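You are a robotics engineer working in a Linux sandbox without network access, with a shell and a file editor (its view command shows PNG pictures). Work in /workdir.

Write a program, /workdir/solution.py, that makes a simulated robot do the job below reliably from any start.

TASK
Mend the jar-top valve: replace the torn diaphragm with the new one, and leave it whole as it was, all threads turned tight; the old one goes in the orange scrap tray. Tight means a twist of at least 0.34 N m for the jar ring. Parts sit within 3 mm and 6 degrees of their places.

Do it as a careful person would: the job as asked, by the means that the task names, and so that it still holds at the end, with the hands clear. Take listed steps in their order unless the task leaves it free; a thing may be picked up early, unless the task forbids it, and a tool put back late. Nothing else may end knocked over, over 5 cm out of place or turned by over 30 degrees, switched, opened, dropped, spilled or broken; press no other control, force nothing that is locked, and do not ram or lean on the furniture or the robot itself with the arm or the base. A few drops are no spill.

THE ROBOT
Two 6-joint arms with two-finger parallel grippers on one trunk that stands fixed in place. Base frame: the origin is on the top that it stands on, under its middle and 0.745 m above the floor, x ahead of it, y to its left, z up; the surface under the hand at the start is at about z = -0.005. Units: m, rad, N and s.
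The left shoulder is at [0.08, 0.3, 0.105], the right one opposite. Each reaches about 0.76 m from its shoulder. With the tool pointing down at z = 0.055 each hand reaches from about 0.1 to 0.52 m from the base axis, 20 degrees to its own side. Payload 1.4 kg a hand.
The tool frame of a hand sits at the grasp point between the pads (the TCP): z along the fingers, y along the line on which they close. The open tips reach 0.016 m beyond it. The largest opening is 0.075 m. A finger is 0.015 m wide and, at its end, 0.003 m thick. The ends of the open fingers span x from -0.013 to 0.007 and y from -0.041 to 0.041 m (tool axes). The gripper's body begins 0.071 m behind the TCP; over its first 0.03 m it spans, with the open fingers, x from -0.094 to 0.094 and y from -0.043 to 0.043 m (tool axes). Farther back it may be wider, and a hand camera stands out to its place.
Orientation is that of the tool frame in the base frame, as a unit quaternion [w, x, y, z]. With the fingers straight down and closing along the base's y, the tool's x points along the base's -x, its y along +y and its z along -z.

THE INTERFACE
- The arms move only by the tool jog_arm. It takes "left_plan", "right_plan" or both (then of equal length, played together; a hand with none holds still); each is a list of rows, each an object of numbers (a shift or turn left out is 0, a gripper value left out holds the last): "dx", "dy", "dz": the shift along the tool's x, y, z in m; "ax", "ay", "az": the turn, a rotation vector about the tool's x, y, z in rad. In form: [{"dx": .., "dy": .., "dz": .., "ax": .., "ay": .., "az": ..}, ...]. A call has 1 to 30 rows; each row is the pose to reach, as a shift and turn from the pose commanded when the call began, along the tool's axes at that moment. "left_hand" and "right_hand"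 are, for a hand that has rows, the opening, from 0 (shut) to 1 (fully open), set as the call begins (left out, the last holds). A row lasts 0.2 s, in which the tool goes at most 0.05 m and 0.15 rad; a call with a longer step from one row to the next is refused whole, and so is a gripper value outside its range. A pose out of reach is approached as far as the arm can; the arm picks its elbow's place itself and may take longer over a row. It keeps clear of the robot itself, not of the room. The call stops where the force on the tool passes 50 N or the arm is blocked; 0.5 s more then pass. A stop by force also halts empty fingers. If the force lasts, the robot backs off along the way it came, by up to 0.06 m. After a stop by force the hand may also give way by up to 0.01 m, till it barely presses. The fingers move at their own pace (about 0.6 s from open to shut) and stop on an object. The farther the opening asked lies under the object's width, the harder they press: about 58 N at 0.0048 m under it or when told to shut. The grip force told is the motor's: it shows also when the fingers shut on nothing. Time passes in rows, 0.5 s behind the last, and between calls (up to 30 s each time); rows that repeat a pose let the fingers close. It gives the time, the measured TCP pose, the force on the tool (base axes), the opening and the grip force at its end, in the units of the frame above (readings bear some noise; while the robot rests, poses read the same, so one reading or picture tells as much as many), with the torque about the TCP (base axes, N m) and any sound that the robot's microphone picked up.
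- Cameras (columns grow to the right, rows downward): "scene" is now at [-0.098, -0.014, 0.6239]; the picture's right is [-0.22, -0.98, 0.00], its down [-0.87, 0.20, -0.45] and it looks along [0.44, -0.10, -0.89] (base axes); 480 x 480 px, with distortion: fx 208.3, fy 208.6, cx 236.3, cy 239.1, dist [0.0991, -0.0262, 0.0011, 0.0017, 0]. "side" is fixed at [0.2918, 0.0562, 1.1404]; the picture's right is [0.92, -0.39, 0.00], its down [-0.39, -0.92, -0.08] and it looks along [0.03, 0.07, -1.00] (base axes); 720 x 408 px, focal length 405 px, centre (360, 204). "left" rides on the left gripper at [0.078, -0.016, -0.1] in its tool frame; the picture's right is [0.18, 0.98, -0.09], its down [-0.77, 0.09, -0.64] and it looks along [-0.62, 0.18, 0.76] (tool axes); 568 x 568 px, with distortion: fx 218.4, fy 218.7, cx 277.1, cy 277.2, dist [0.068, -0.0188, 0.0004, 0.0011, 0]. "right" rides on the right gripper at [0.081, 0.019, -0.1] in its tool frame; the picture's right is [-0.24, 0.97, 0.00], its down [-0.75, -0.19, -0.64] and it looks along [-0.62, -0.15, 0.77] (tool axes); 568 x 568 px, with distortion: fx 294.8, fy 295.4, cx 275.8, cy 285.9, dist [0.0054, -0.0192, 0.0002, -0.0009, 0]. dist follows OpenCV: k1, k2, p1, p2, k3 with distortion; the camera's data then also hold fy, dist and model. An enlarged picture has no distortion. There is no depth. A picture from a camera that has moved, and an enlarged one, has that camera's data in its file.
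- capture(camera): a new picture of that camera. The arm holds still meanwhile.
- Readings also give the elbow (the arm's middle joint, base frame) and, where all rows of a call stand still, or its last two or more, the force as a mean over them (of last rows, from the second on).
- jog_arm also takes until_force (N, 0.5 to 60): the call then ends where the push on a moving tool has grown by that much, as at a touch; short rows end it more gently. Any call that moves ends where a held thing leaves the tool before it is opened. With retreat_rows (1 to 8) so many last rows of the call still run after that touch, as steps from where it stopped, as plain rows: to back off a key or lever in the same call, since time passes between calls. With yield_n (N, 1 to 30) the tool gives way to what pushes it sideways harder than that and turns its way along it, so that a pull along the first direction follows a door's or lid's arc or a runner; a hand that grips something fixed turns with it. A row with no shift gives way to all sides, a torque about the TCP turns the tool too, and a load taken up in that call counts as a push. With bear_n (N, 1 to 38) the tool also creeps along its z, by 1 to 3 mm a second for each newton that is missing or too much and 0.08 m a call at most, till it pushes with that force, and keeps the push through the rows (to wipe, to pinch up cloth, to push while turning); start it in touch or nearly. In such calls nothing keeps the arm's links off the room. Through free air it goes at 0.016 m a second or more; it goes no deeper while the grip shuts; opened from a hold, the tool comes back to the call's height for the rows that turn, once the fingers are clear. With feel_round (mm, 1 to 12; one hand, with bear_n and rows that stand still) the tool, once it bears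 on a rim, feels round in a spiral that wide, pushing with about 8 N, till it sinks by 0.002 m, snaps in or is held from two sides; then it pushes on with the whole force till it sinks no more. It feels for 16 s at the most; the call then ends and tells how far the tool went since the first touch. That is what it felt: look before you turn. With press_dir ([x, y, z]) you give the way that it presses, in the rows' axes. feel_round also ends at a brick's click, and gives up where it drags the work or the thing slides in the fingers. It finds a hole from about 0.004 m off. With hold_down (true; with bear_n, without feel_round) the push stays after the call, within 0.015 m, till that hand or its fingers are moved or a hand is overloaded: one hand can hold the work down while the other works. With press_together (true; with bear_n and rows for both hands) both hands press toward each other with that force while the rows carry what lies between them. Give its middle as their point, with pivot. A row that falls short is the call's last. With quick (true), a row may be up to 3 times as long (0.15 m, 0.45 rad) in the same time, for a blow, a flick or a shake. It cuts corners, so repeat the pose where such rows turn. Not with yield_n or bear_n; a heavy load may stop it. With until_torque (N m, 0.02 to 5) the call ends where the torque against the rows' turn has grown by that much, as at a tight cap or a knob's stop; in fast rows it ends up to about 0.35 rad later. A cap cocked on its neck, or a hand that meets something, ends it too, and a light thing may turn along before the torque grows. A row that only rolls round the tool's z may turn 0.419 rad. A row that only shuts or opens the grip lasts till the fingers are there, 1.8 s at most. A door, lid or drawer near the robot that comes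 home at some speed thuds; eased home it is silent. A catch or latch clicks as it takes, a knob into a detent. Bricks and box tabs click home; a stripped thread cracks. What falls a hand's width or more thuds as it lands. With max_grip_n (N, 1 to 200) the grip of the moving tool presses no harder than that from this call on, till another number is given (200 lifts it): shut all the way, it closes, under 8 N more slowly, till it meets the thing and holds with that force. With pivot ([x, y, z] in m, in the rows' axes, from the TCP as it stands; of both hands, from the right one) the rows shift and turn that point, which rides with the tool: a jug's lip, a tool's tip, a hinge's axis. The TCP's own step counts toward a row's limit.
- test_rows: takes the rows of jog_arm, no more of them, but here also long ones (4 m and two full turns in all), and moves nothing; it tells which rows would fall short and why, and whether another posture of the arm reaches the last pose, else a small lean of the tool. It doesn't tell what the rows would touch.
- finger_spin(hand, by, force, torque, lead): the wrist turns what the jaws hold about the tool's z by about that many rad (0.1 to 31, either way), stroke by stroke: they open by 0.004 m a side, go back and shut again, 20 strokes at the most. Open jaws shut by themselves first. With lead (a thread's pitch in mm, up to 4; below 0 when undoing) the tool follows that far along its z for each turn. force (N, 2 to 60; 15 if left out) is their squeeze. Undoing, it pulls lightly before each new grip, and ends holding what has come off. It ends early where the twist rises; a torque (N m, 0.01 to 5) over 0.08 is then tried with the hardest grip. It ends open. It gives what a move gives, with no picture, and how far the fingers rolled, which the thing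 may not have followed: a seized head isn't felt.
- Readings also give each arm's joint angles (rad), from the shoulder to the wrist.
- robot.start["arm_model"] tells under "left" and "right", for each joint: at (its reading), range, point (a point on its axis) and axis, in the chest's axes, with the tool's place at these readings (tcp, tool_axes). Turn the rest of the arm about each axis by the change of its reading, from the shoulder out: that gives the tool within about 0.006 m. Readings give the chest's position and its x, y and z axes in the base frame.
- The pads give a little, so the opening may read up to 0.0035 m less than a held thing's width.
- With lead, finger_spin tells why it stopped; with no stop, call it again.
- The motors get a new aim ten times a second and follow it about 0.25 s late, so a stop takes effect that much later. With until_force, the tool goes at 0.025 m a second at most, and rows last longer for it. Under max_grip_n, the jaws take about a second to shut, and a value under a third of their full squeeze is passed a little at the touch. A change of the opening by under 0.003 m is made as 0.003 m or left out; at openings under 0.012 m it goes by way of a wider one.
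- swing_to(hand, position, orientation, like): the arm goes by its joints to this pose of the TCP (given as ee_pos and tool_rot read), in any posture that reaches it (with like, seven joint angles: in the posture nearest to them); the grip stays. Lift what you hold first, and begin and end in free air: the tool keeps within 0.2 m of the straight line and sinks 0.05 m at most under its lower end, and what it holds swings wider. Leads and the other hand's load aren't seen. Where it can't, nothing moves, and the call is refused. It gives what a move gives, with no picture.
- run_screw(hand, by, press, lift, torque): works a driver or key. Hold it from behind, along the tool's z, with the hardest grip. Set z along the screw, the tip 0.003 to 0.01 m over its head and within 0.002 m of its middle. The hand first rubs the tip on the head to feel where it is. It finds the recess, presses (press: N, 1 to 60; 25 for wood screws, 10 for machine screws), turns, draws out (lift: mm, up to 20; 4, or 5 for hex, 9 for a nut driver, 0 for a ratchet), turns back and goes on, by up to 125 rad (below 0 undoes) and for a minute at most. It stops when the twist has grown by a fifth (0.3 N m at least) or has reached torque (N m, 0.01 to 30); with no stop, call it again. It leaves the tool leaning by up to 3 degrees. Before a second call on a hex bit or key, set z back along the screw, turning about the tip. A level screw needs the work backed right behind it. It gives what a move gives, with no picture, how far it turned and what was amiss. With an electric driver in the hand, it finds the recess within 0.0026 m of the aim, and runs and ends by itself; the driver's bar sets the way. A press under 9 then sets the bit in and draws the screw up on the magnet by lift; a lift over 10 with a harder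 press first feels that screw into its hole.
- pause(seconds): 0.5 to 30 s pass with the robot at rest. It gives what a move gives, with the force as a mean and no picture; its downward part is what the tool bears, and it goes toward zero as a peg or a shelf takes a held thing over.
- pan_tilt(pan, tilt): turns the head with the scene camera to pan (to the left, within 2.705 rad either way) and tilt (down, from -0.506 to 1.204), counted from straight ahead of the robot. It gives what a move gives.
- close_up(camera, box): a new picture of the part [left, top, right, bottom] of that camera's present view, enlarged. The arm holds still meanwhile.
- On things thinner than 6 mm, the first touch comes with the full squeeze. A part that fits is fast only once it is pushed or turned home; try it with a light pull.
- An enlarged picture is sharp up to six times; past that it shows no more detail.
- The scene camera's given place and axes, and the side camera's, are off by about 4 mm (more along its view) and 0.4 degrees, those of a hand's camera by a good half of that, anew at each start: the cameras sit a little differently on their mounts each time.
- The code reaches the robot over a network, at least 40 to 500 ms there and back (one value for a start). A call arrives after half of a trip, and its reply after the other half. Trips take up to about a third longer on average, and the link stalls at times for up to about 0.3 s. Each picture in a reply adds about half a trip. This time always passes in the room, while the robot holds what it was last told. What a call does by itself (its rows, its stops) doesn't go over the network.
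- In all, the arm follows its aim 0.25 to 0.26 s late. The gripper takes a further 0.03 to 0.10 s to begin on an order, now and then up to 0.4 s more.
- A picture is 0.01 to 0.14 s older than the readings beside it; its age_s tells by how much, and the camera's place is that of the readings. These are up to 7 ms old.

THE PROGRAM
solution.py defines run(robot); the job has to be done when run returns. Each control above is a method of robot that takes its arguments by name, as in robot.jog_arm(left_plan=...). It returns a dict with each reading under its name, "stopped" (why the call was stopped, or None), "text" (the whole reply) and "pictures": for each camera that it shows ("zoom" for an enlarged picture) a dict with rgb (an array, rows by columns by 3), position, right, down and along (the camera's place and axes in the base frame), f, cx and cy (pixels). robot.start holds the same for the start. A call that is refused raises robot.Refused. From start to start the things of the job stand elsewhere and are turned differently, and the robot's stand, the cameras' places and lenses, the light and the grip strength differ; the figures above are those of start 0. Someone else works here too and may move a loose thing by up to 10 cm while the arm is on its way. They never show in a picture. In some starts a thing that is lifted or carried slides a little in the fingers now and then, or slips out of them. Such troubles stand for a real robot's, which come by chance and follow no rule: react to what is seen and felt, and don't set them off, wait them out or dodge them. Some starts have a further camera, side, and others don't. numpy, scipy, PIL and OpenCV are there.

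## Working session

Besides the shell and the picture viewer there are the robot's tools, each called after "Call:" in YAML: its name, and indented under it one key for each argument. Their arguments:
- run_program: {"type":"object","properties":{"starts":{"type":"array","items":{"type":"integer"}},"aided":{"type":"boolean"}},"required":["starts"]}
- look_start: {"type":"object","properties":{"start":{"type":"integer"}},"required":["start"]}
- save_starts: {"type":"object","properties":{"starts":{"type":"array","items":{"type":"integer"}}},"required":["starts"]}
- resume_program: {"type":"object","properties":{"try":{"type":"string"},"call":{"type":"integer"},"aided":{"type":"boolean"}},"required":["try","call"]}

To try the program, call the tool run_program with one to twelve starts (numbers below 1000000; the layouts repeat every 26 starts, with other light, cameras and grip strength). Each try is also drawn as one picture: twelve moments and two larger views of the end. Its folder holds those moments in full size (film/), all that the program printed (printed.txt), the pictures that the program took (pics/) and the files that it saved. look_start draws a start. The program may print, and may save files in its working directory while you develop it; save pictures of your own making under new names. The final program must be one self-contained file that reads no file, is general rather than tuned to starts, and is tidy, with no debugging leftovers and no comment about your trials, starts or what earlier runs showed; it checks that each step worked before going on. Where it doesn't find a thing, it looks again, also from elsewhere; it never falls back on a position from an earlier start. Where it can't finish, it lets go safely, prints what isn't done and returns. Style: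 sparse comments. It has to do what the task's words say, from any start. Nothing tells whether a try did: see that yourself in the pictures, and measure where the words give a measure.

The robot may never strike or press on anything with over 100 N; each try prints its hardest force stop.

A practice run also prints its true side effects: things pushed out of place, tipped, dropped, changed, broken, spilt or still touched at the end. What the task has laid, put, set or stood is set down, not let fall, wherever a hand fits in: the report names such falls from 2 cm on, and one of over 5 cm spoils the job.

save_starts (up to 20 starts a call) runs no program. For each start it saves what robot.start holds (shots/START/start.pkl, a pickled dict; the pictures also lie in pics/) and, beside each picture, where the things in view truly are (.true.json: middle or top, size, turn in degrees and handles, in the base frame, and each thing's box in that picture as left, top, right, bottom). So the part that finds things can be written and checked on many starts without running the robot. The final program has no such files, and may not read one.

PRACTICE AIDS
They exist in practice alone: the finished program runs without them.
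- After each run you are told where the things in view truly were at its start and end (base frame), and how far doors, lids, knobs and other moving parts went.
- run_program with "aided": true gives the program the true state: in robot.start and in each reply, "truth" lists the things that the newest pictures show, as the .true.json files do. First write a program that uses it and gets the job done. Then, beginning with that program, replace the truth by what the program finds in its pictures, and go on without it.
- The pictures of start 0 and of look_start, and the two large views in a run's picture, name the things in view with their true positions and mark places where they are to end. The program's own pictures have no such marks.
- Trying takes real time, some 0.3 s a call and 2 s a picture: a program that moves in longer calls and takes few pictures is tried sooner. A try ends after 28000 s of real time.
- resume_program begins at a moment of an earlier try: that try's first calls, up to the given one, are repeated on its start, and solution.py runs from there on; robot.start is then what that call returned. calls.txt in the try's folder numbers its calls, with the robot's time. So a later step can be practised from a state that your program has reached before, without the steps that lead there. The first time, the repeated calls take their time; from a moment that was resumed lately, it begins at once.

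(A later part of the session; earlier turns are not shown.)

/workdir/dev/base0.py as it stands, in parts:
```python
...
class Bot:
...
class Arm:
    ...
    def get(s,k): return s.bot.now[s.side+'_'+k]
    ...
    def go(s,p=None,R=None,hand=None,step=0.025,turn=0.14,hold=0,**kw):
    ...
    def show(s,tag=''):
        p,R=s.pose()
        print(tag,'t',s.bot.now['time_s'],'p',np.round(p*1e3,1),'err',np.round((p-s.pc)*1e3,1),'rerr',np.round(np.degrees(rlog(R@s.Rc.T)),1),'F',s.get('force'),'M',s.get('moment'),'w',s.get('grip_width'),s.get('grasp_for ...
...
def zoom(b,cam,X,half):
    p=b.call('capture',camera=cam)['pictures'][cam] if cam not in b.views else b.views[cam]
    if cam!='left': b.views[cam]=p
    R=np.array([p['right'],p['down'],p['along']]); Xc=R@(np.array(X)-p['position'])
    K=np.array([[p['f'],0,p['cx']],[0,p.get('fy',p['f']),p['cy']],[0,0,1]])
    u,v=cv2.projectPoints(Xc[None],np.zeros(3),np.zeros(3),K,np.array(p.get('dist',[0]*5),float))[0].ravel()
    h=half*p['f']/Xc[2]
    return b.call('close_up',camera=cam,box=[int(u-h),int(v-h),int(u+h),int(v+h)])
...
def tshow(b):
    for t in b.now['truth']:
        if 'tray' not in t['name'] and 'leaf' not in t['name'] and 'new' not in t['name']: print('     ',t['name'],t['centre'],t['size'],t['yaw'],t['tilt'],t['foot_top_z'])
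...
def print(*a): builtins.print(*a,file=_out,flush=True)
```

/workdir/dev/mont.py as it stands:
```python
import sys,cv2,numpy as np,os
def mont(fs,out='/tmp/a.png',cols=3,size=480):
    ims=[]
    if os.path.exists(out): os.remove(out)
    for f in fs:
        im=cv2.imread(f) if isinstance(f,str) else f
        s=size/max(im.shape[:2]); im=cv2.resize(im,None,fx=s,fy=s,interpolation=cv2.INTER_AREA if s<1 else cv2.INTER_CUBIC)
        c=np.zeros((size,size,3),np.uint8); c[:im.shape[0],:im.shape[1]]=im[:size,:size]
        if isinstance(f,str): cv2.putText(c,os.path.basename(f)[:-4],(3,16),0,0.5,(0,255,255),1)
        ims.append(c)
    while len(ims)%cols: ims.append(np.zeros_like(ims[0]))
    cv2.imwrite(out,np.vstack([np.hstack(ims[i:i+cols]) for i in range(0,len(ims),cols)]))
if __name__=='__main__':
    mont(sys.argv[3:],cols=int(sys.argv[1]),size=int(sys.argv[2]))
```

```bash
cd /workdir; ls runs; python3 dev/mont.py 4 400 $(for d in $(ls -d runs/* | tail -12); do ls $d/pics/*zoom.png | sed -n 2p; done)
```

```text
003_start0
004_start0
005_start0
006_start0
007_start0
008_start0
009_start1
009_start11
009_start14
009_start18
009_start2
009_start20
009_start25
009_start30
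009_start31
009_start4
009_start7
009_start8
```

View /tmp/a.png

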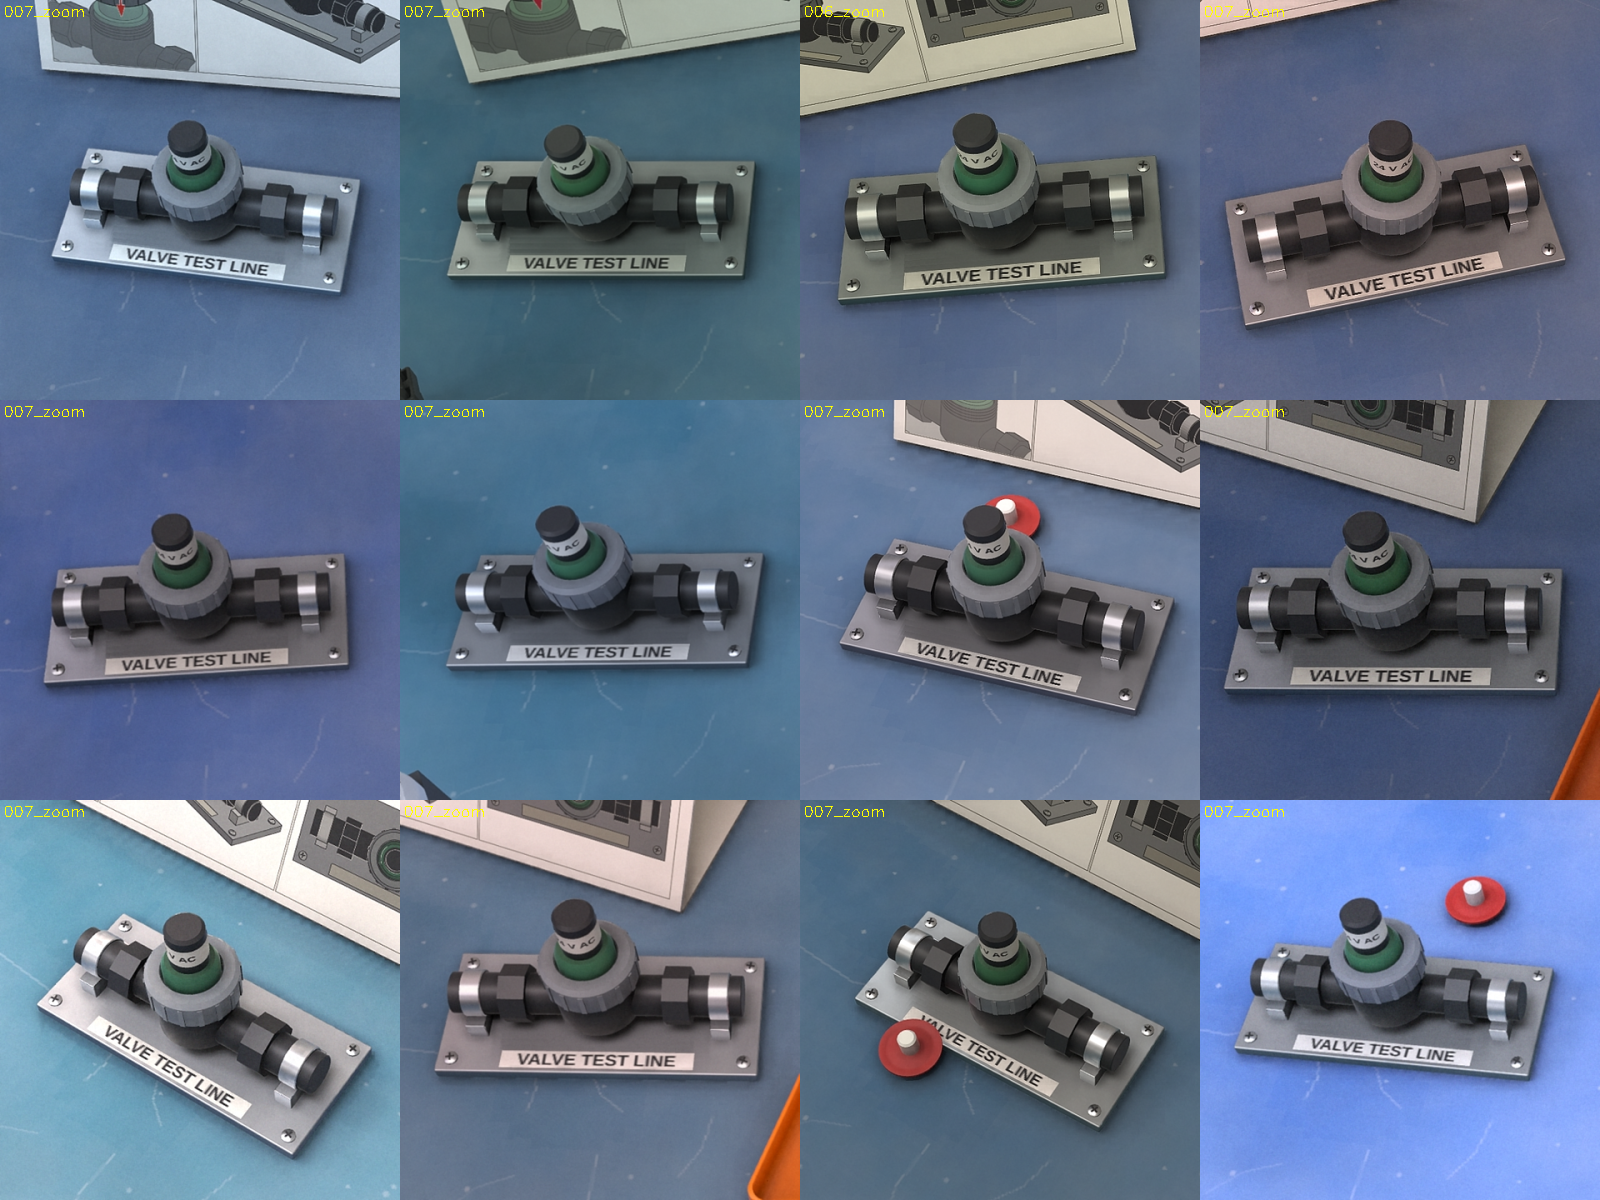

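```bash
mkdir -p /workdir/src; cd /workdir; cat > src/a_geom.py <<'E'
"""Replace the diaphragm of a jar-top valve.

The valve is taken apart (ring, bonnet, spring, torn diaphragm) and built up again round the
new diaphragm. The arms' readings are too coarse for that, so each grasp and each insertion is
steered by fitting the known outlines of the parts and of the valve's plate to hand pictures.
"""
import cv2
import numpy as np
from scipy import ndimage
from scipy.optimize import least_squares
from scipy.spatial.transform import Rotation

MM = 0.001
UP = np.array([0.0, 0.0, 1.0])
DOWN = np.diag([-1.0, 1.0, -1.0])


class Trouble(Exception):
    """A step did not work."""


# ---------------------------------------------------------------- poses

def rexp(v):
    return cv2.Rodrigues(np.asarray(v, float))[0]


def rlog(R):
    return Rotation.from_matrix(R).as_rotvec()


def rz(angle):
    return rexp([0.0, 0.0, angle])


def unit(v):
    return v / np.maximum(np.linalg.norm(v, axis=-1, keepdims=True), 1e-12)


def norm(v):
    return np.linalg.norm(v, axis=-1)


def wrap(angle):
    return (angle + np.pi) % (2 * np.pi) - np.pi


def pose(R=np.eye(3), p=(0, 0, 0)):
    T = np.eye(4)
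    T[:3, :3], T[:3, 3] = R, p
    return T


def inv(T):
    return pose(T[:3, :3].T, -T[:3, :3].T @ T[:3, 3])


def apply(T, X):
    return np.asarray(X) @ T[:3, :3].T + T[:3, 3]


def moved(T, shift=(0, 0, 0), turn=(0, 0, 0)):
    """T shifted and turned about its own origin, both along the outer frame's axes."""
    return pose(rexp(turn) @ T[:3, :3], T[:3, 3] + shift)


def gap(A, B):
    """The shift and the turn that take A to B."""
    return B[:3, 3] - A[:3, 3], rlog(B[:3, :3] @ A[:3, :3].T)


def swing(a, b):
    """The least turn that takes the direction a to b."""
    axis = np.cross(a, b)
    return unit(axis) * np.arctan2(norm(axis), a @ b)


def lean(T):
    return np.arccos(np.clip(T[2, 2], -1, 1))


def heading(tool):
    """The yaw of a tool that points down."""
    return np.arctan2(-tool[0, 1], tool[1, 1])


E
cat > src/b_view.py <<'E'
# ---------------------------------------------------------------- pictures

class View:
    """A picture with its lens and the pose T of its camera."""

    def __init__(self, picture):
        self.rgb = np.asarray(picture["rgb"], np.float32)
        self.height, self.width = self.rgb.shape[:2]
        u, _, vt = np.linalg.svd(np.array([picture[k] for k in ("right", "down", "along")]).T)
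        self.T = pose(u @ vt, picture["position"])
        self.f = np.array([picture["f"], picture.get("fy", picture["f"])], float)
        self.c = np.array([picture["cx"], picture["cy"]], float) - 0.5
        self.dist = np.array(picture.get("dist", np.zeros(5)), float)

    @property
    def eye(self):
        return self.T[:3, 3]

    def depth(self, X):
        return (np.asarray(X) - self.eye) @ self.T[:3, 2]

    def project(self, X):
        C = (np.asarray(X) - self.eye) @ self.T[:3, :3]
        x, y = np.moveaxis(C[..., :2] / np.maximum(C[..., 2:], 0.005), -1, 0)
        k1, k2, p1, p2, k3 = self.dist
        r2 = np.minimum(x * x + y * y, 3.0)
        k = 1 + r2 * (k1 + r2 * (k2 + r2 * k3))
        xy = np.stack([x * k + 2 * p1 * x * y + p2 * (r2 + 2 * x * x),
                       y * k + 2 * p2 * x * y + p1 * (r2 + 2 * y * y)], -1)
        return np.clip(xy * self.f + self.c, -1e4, 1e4)

    def rays(self, uv):
        xy = ((np.asarray(uv, float) - self.c) / self.f).reshape(-1, 1, 2)
        xy = cv2.undistortPoints(xy, np.eye(3), self.dist)[:, 0]
        rays = unit(np.c_[xy, np.ones(len(xy))]) @ self.T[:3, :3].T
        return rays.reshape(np.shape(uv)[:-1] + (3,))

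    def at_height(self, uv, z):
        rays = self.rays(uv)
        return self.eye + rays * ((z - self.eye[2]) / np.minimum(rays[..., 2:], -0.02))

    def inside(self, uv, margin=2):
        return ((uv >= margin) & (uv <= np.array([self.width, self.height]) - 1 - margin)).all(-1)

    def fill(self, hulls, grow=0):
        """The mask of the convex hulls of these sets of points."""
        mask = np.zeros((self.height, self.width), np.uint8)
        for X in hulls:
            X = X[self.depth(X) > 0.01]
            if len(X) > 2:
                cv2.fillConvexPoly(mask, cv2.convexHull(np.round(self.project(X)).astype(np.int32)), 1)
        return cv2.dilate(mask, disc(grow)) > 0


def disc(radius):
    return cv2.getStructuringElement(cv2.MORPH_ELLIPSE, (2 * int(radius) + 1,) * 2)


def sample(image, uv):
    flat = np.asarray(uv, np.float32).reshape(-1, 2)
    grid = np.resize(flat, (len(flat) // 1024 + 1, 1024, 2))
    out = cv2.remap(np.asarray(image, np.float32), grid, None, cv2.INTER_LINEAR, borderMode=cv2.BORDER_REPLICATE)
    return out.reshape((-1,) + image.shape[2:])[:len(flat)].reshape(np.shape(uv)[:-1] + image.shape[2:])


def edge_strength(view, uv, normal, reach, blur):
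    """How strongly the picture shows an edge across each normal, for offsets within +-reach."""
    image = cv2.GaussianBlur(view.rgb, (0, 0), blur)
    steps = np.arange(-reach - 1, reach + 2)
    along = normal[:, ::-1] * [1, -1]
    spots = (uv[:, None, None] + steps[:, None, None] * normal[:, None, None]
             + np.array([-2.0, 0.0, 2.0])[:, None] * along[:, None, None])
    colour = sample(image, spots)
    across = norm((colour[:, 2:] - colour[:, :-2]).mean(2))
    askew = norm(colour[:, 1:-1, 2] - colour[:, 1:-1, 0]) / 2
    return across, (across - 1.5 * askew) / np.sqrt(colour[:, 1:-1].mean((2, 3)) + 20)


def edge_peaks(view, uv, normal, reach, count=5):
    """Offsets and weights of the strongest edges on each normal."""
    across, strength = edge_strength(view, uv, normal, reach + 1, 0.9)
    a, b, c = across[:, :-2], across[:, 1:-1], across[:, 2:]
    strength = np.where((b >= a) & (b > c), np.maximum(strength[:, 1:-1] - 0.15, 0), 0)
    offset = np.arange(-reach, reach + 1) + np.clip((a - c) / (2 * np.minimum(a - 2 * b + c, -1e-6)), -1, 1)
    best = np.argsort(-strength, 1)[:, :count]
    strength = np.take_along_axis(strength, best, 1)
    return np.take_along_axis(offset, best, 1), strength / (strength + 0.4)


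def on_screen(view, X, tangent):
    uv = view.project(X)
    return uv, unit(view.project(X + 1e-4 * tangent) - uv)[:, ::-1] * [1, -1]


def fit_edges(view, outline, x, spread, reaches, hidden=None):
    """Refine x until outline(x) = (points, tangents, visible) lies on the picture's edges.

    x keeps near zero by about spread. Gives x and the share of the outline that was found.
    """
    x, spread = np.array(x, float), np.asarray(spread, float)
    found = 0.0
    for reach in reaches:
        X, tangent, seen = outline(x, True)
        uv, normal = on_screen(view, X, tangent)
        seen = seen & view.inside(uv, 4)
        if hidden is not None:
            seen &= sample(hidden, uv) < 0.5
        if seen.sum() < 20:
            return x, 0.0
        uv, normal = uv[seen], normal[seen]
        offset, weight = edge_peaks(view, uv, normal, reach)
        J = np.stack([((view.project(outline(x + d, False)[0][seen]) - uv) * normal).sum(1) * 100
                      for d in np.diag(spread) / 100], 1)
        step = np.zeros(len(x))
        for width in np.geomspace(reach / 2, max(reach / 6, 0.7), 8):
            miss = offset - (J @ step)[:, None]
            w = weight * np.exp(-0.5 * (miss / width) ** 2)
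            share = w.max(1)
            aim = (w ** 3 * offset).sum(1) / ((w ** 3).sum(1) + 1e-30)
            A = J.T * (share * 0.15 / width ** 2)
            step = np.linalg.solve(A @ J + np.eye(len(x)), A @ aim - x / spread)
        x += step * spread
        found = share.sum() / (len(share) + 10)
    return x, found


E
cat > dev/lib.py <<'E'
import glob,json,pickle,re,os,sys,time
exec(''.join(open(f).read() for f in sorted(glob.glob('/workdir/src/*.py'))))
from mont import mont
np.set_printoptions(precision=2,suppress=True,linewidth=170)
def loadpic(f):
    d=json.load(open(f[:-4]+'.json')); d['rgb']=cv2.imread(f)[:,:,::-1].copy(); return d
def loadrun(d):
    """list of (call name, kw, readings, View or None)"""
    L,st=pickle.load(open(d+'/log.pkl','rb'))
    fs=[f for f in sorted(glob.glob(d+'/pics/*.png'),key=lambda f:int(os.path.basename(f).split('_')[0])) if not os.path.basename(f).startswith('000')]
    n=sum(1 for l in L if l[0] in('capture','close_up')); fs=fs[len(fs)-n:]
    out=[]
    for l in L:
        v=None
        if l[0] in('capture','close_up'):
            f=fs.pop(0); v=View(loadpic(f)); v.file=f
        out.append((l[0],l[1],l[2],v))
    return out,st
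def toolpose(r,side):
    w,x,y,z=r[side+'_tool_rot']; return pose(Rotation.from_quat([x,y,z,w]).as_matrix(),r[side+'_ee_pos'])
def truth(r): return {t['name']:t for t in r['truth']}
def draw(v,pts,scale=1,col=(0,255,255),im=None):
    if im is None: im=cv2.resize(v.rgb[:,:,::-1].astype(np.uint8),None,fx=scale,fy=scale,interpolation=cv2.INTER_CUBIC)
    for u in (v.project(pts)+0.5)*scale-0.5: cv2.circle(im,(int(u[0]*16),int(u[1]*16)),14,col,-1,cv2.LINE_AA,4)
    return im
E
cat > /tmp/t.py <<'E'
import sys; sys.path.insert(0,'dev')
from lib import *
def plate(T,s,eye,W=0.045,th=0.005):
    e=apply(inv(T),eye)/s
    X=[];D=[]
    for n,h,l,k in (((1,0),0.1,W,22),((-1,0),0.1,W,22),((0,1),W,0.1,44),((0,-1),W,0.1,44)):
        n=np.r_[n,0.]; t=np.cross(UP,n)
        z=-th if e@n>h else 0
        X.append(n*h+t*np.linspace(-l+.003,l-.003,k)[:,None]+UP*z); D.append(np.tile(t,(k,1)))
        X.append(n*h+t*np.linspace(-l+.003,l-.003,k)[:,None]); D.append(np.tile(t,(k,1)))
    X=np.vstack(X);D=np.vstack(D)
    return apply(T,X*s),D@T[:3,:3].T,np.ones(len(X),bool)
ims=[]
for d in sorted(glob.glob('runs/009_*'))[:12]:
    L,st=loadrun(d); t=truth(st); b=t['valve bonnet']; z0=t['leaflet']['foot_top_z'][0]
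    s=(b['foot_top_z'][1]-z0)/0.1105
    T0=pose(rz(np.radians(b['yaw'])),b['centre'][:2]+[z0+0.005*s])
    vs=[l for l in L if l[0]=='capture' and l[1]['camera']=='left'][1:]
    v=vs[4][3]
    im=draw(v,plate(T0,s,v.eye)[0],1,(0,0,255))
    f=lambda x,_:plate(moved(T0,x[:3],x[3:]),s,v.eye)
    x,q=fit_edges(v,f,np.zeros(6),[.02]*3+[.1]*3,[40,20,10,5,3])
    print(d,s,x[:3]*1e3,np.degrees(x[3:]),q)
    ims.append(draw(v,f(x,0)[0],1,im=im)[:400,84:484])
mont(ims,cols=4,size=400)
E
python3 /tmp/t.py
```

```text
runs/009_start1 0.9411764705882353 [ 0.5  -8.11  8.  ] [-0.33 -3.77 -1.92] 0.6180578455742796
runs/009_start11 0.9502262443438915 [-1.95  9.38  3.77] [ 1.52  3.65 -2.  ] 0.4851874277428818
runs/009_start14 1.0316742081447965 [-2.8  -9.8   1.73] [-3.26 -0.27  0.54] 0.49678709438064905
runs/009_start18 1.0407239819004526 [-0.83 13.19  5.4 ] [-0.25  0.2   0.67] 0.5565251651089234
runs/009_start2 0.9411764705882354 [-7.26 -0.04  7.8 ] [-1.44  2.01  1.49] 0.599970689860215
runs/009_start20 0.9502262443438914 [4.84 2.34 3.65] [ 0.8  -2.26  2.95] 0.5847406041807416
runs/009_start25 0.995475113122172 [ 1.73 -7.15  3.96] [-2.31 -0.76  1.11] 0.461388954338812
runs/009_start30 1.0497737556561086 [-10.25   6.33   4.67] [-0.65  5.31  4.34] 0.45921440810072606
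runs/009_start31 1.0226244343891402 [ 0.53 12.7   5.06] [ 2.93  2.28 -0.58] 0.494438192432103
runs/009_start4 1.0497737556561086 [-10.1    6.12   2.03] [-0.69  5.26  4.22] 0.48436659816108496
runs/009_start7 0.9411764705882354 [-2.97  3.58  5.19] [0.15 2.07 2.48] 0.4639236665486679
runs/009_start8 0.9592760180995477 [-3.64  2.13  1.8 ] [ 0.17  3.28 -1.53] 0.47443343225923923
```

View /tmp/a.png

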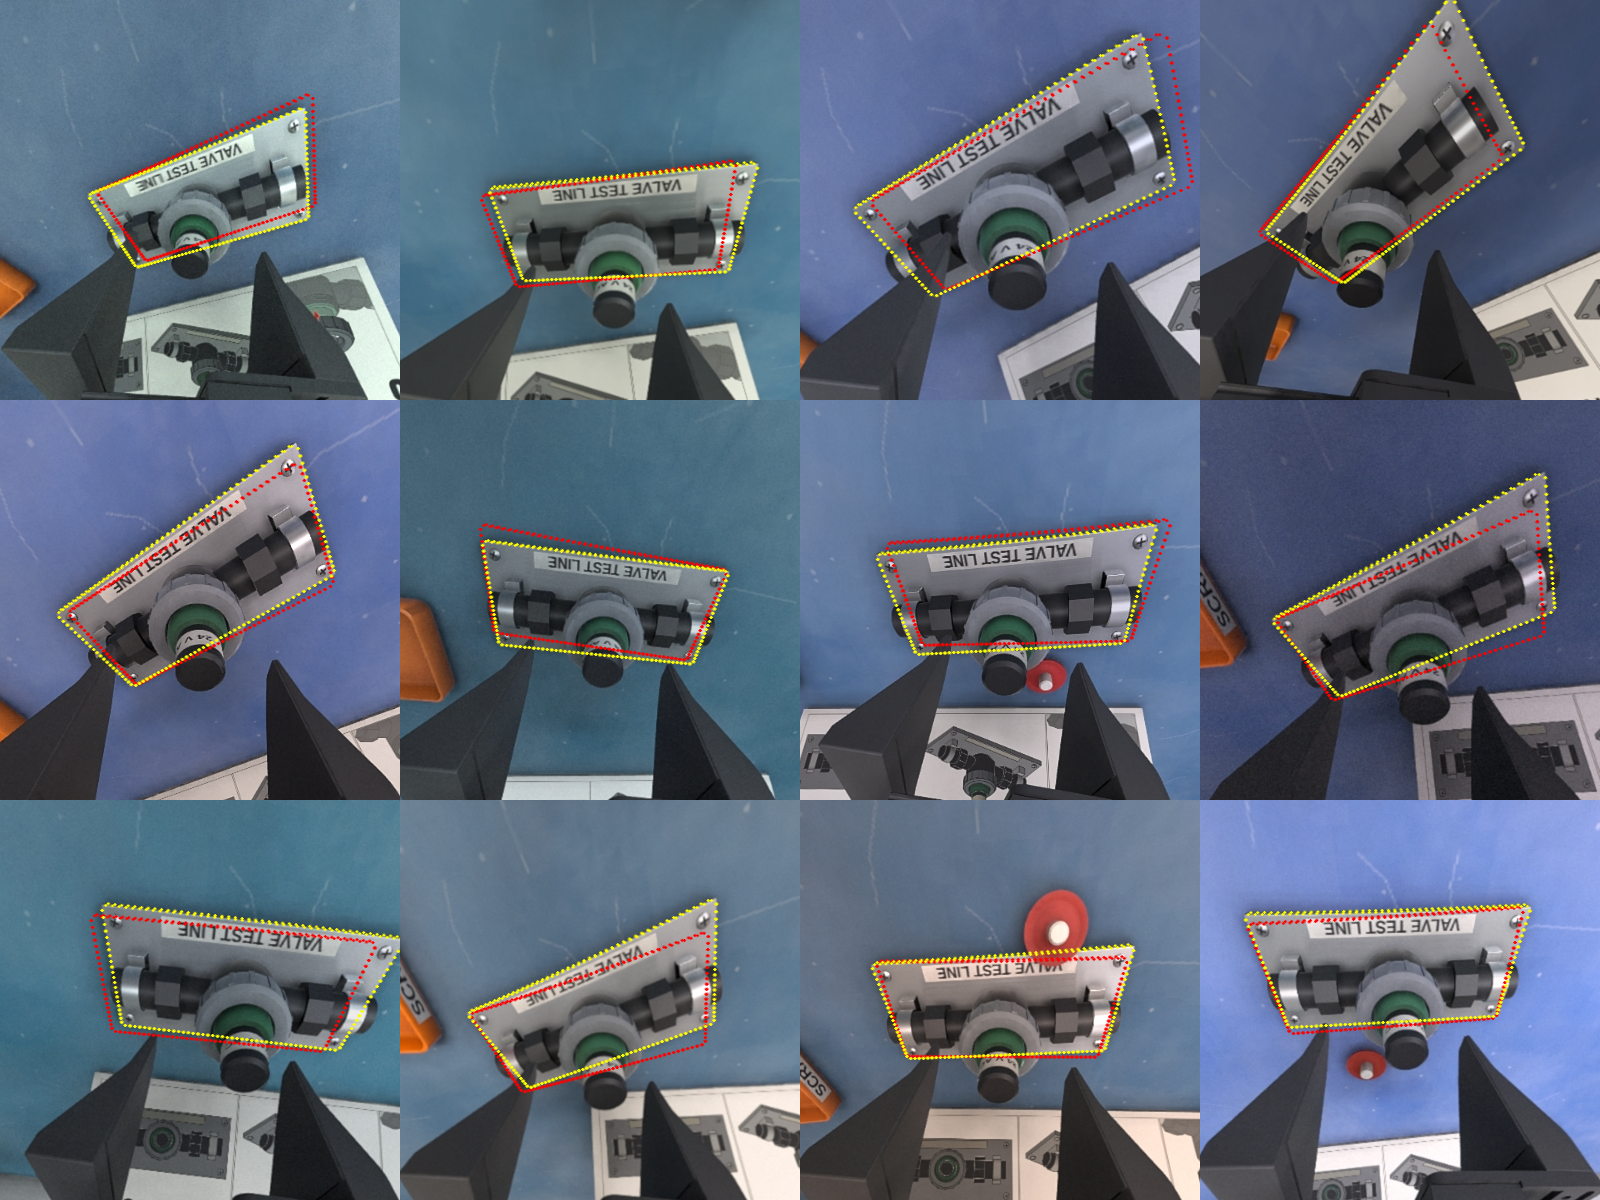

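```bash
cd /workdir; cat > dev/e6.py <<'E'
def main(robot):
    b=Bot(robot); L=Arm(b,'left'); R=Arm(b,'right')
    c=np.array([0.353,0.129,0.053])
    az=np.arctan2(c[1]-0.3,c[0]-0.06)
    fix=rexp(np.radians([0.3,-0.8,0]))
    L.Rc=rexp(np.radians([0,-1.3,0]))@L.Rc
    def z(h): return np.r_[L.pc[:2],h]
    def to(p,Rm=None,**kw):
        L.go(p,Rm,**kw); e=L.pose()[0]-p; e[2]=0; L.pc=L.pc+e; L.go(p)
    to([0.3535,0.131,0.10],fix@rz(az)@DOWN,hand=0.45)
    to([0.3535,0.131,0.075]); zoom(b,'left',c,0.035);zoom(b,'right',c,0.04)
    L.go(hand=0,max_grip_n=12,hold=4); L.show('grip'); zoom(b,'left',c,0.035);zoom(b,'right',c,0.04)
    L.go(z(0.11),step=0.006); L.show('up');zoom(b,'left',c+[0,0,0.03],0.035);zoom(b,'right',c+[0,0,0.02],0.04); tshow(b)
    L.go([0.27,0.20,0.10],step=0.01); L.go(z(0.023),step=0.01); L.show('down')
    L.go(hand=0.45,hold=2); L.go(z(0.05)); zoom(b,'left',z(0.005),0.03); tshow(b)
    L.go(z(0.1)); to([0.3535,0.131,0.10],hand=0.35)
    to([0.3535,0.131,0.071]); zoom(b,'left',c,0.035)
    L.go(hand=0,max_grip_n=20,hold=4); L.show('grip'); zoom(b,'left',c,0.035);zoom(b,'right',c,0.04)
    L.go(z(0.11),step=0.006); L.show('up');zoom(b,'left',c+[0,0,0.03],0.04);zoom(b,'right',c+[0,0,0.02],0.04); tshow(b)
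    L.go(z(0.15),step=0.006); L.show('up');zoom(b,'left',c,0.035);zoom(b,'right',c+[0,0,0.075],0.04); tshow(b)
    for a in (0,1.57):
        L.go([0.33,0.10,0.15],fix@rz(a-1.57)@DOWN,step=0.01); L.show()
        zoom(b,'scene',[0.33,0.10,0.25],0.17); zoom(b,'side',[0.33,0.10,0.25],0.17)
    zoom(b,'side',[0,0,0.0],0.2)
E
cat dev/base0.py dev/e6.py > solution.py; tail -1 runs/008_start0/calls.txt
```

```text
120 131.6 s close_up
```

Call:
resume_program:
  try: "008_start0"
  call: 119
  aided: true

```text
start 0: the program ran to its end; ended at 168 s after 50 calls; force stops 0; side effects: vr torn is still touched; picture: runs/010_start0/film.png
truly, at the start (base frame, m): new diaphragm middle [0.082, -0.137, 0.006], turned 171.0 degrees; valve bonnet middle [0.353, 0.129, 0.074], turned -102.0 degrees; jar ring middle [0.353, 0.129, 0.053], turned -16.0 degrees; orange scrap tray top [0.302, -0.168, -0.001], turned -107.0 degrees; scrap tray middle [0.302, -0.168, 0.01], turned -107.0 degrees; leaflet middle [0.644, 0.199, 0.128], turned -119.0 degrees
truly, at the end (base frame, m): new diaphragm middle [0.082, -0.137, 0.006], turned 171.0 degrees; valve spring middle [0.268, 0.201, 0.005], turned -103.0 degrees; valve bonnet middle [0.261, 0.418, 0.021], turned -43.0 degrees; jar ring middle [0.328, 0.358, 0.005], turned -104.0 degrees; torn diaphragm middle [0.335, 0.105, 0.125], turned -58.0 degrees; orange scrap tray top [0.302, -0.168, -0.001], turned -107.0 degrees; scrap tray middle [0.302, -0.168, 0.01], turned -107.0 degrees; leaflet middle [0.644, 0.199, 0.128], turned -119.0 degrees
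```

```bash
cd /workdir; d=$(ls -d runs/* | tail -1); echo $d; grep -v 'bonnet\|jar' $d/out.txt | cut -c1-190; cd $d/pics;  python3 ../../../dev/mont.py 4 400 $(ls *zoom.png | sed '1,2d;9,10d' | head -12)
```

```text
runs/010_start0
grip t 139.3 p [352.6 130.4  75.7] err [-0.9 -0.6  0.7] rerr [-0.1  1.5  0.1] F [-0.6, -0.1, 0.9] M [-0.02, -0.03, 0.02] w 0.017 15.9 
up t 141.5 p [353.2 130.8 109.7] err [-0.3 -0.2 -0.3] rerr [0.1 1.8 0.1] F [-5.1, 3.7, -2.1] M [-0.03, -0.06, 0.01] w 0.017 15.4 
      valve spring [0.355, 0.13, 0.092] [0.018, 0.017, 0.019] -103.0 1 [0.082, 0.101]
      torn diaphragm [0.354, 0.13, 0.051] [0.042, 0.042, 0.022] -102.0 0 [0.04, 0.062]
down t 146.9 p [268.2 199.4  27.1] err [-1.8 -0.6  4.1] rerr [-0.3  1.4  0.1] F [0.2, -0.3, 0.6] M [-0.04, 0.04, 0.0] w 0.017 15.3 
      valve spring [0.268, 0.201, 0.005] [0.018, 0.017, 0.019] -103.0 0 [-0.005, 0.014]
      torn diaphragm [0.354, 0.13, 0.051] [0.042, 0.042, 0.022] -102.0 0 [0.04, 0.062]
grip t 157.3 p [353.1 130.4  71.2] err [-0.4 -0.6  0.2] rerr [-0.3  1.4  0. ] F [1.9, -1.1, 0.5] M [-0.01, -0.02, 0.07] w 0.0116 18.2 
up t 159.6 p [353.5 130.  108.5] err [ 0.  -1.  -1.5] rerr [-0.2  1.6 -0.1] F [-1.6, 0.9, -1.4] M [-0.03, -0.01, 0.0] w 0.0116 18.0 
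      valve spring [0.268, 0.201, 0.005] [0.018, 0.017, 0.019] -103.0 0 [-0.005, 0.014]
      torn diaphragm [0.355, 0.13, 0.088] [0.042, 0.042, 0.022] -102.0 1 [0.077, 0.1]
up t 161.9 p [354.7 130.6 149.5] err [ 1.2 -0.4 -0.5] rerr [-0.5  1.1 -0.1] F [-2.7, 1.2, -0.9] M [-0.01, 0.0, 0.0] w 0.0116 18.0 
      valve spring [0.268, 0.201, 0.005] [0.018, 0.017, 0.019] -103.0 0 [-0.005, 0.014]
      torn diaphragm [0.355, 0.129, 0.129] [0.042, 0.042, 0.022] -102.0 1 [0.118, 0.141]
 t 164.2 p [337.  106.  149.2] err [ 7.   6.  -0.8] rerr [ 0.3  1.7 12.1] F [-2.0, 2.1, -2.4] M [0.03, 0.03, -0.05] w 0.0112 17.2 
 t 167.6 p [336.  105.4 149.5] err [ 6.   5.4 -0.5] rerr [ 0.2  1.8 11.8] F [-0.9, 0.5, -1.4] M [0.0, -0.04, -0.03] w 0.0112 17.2 
```

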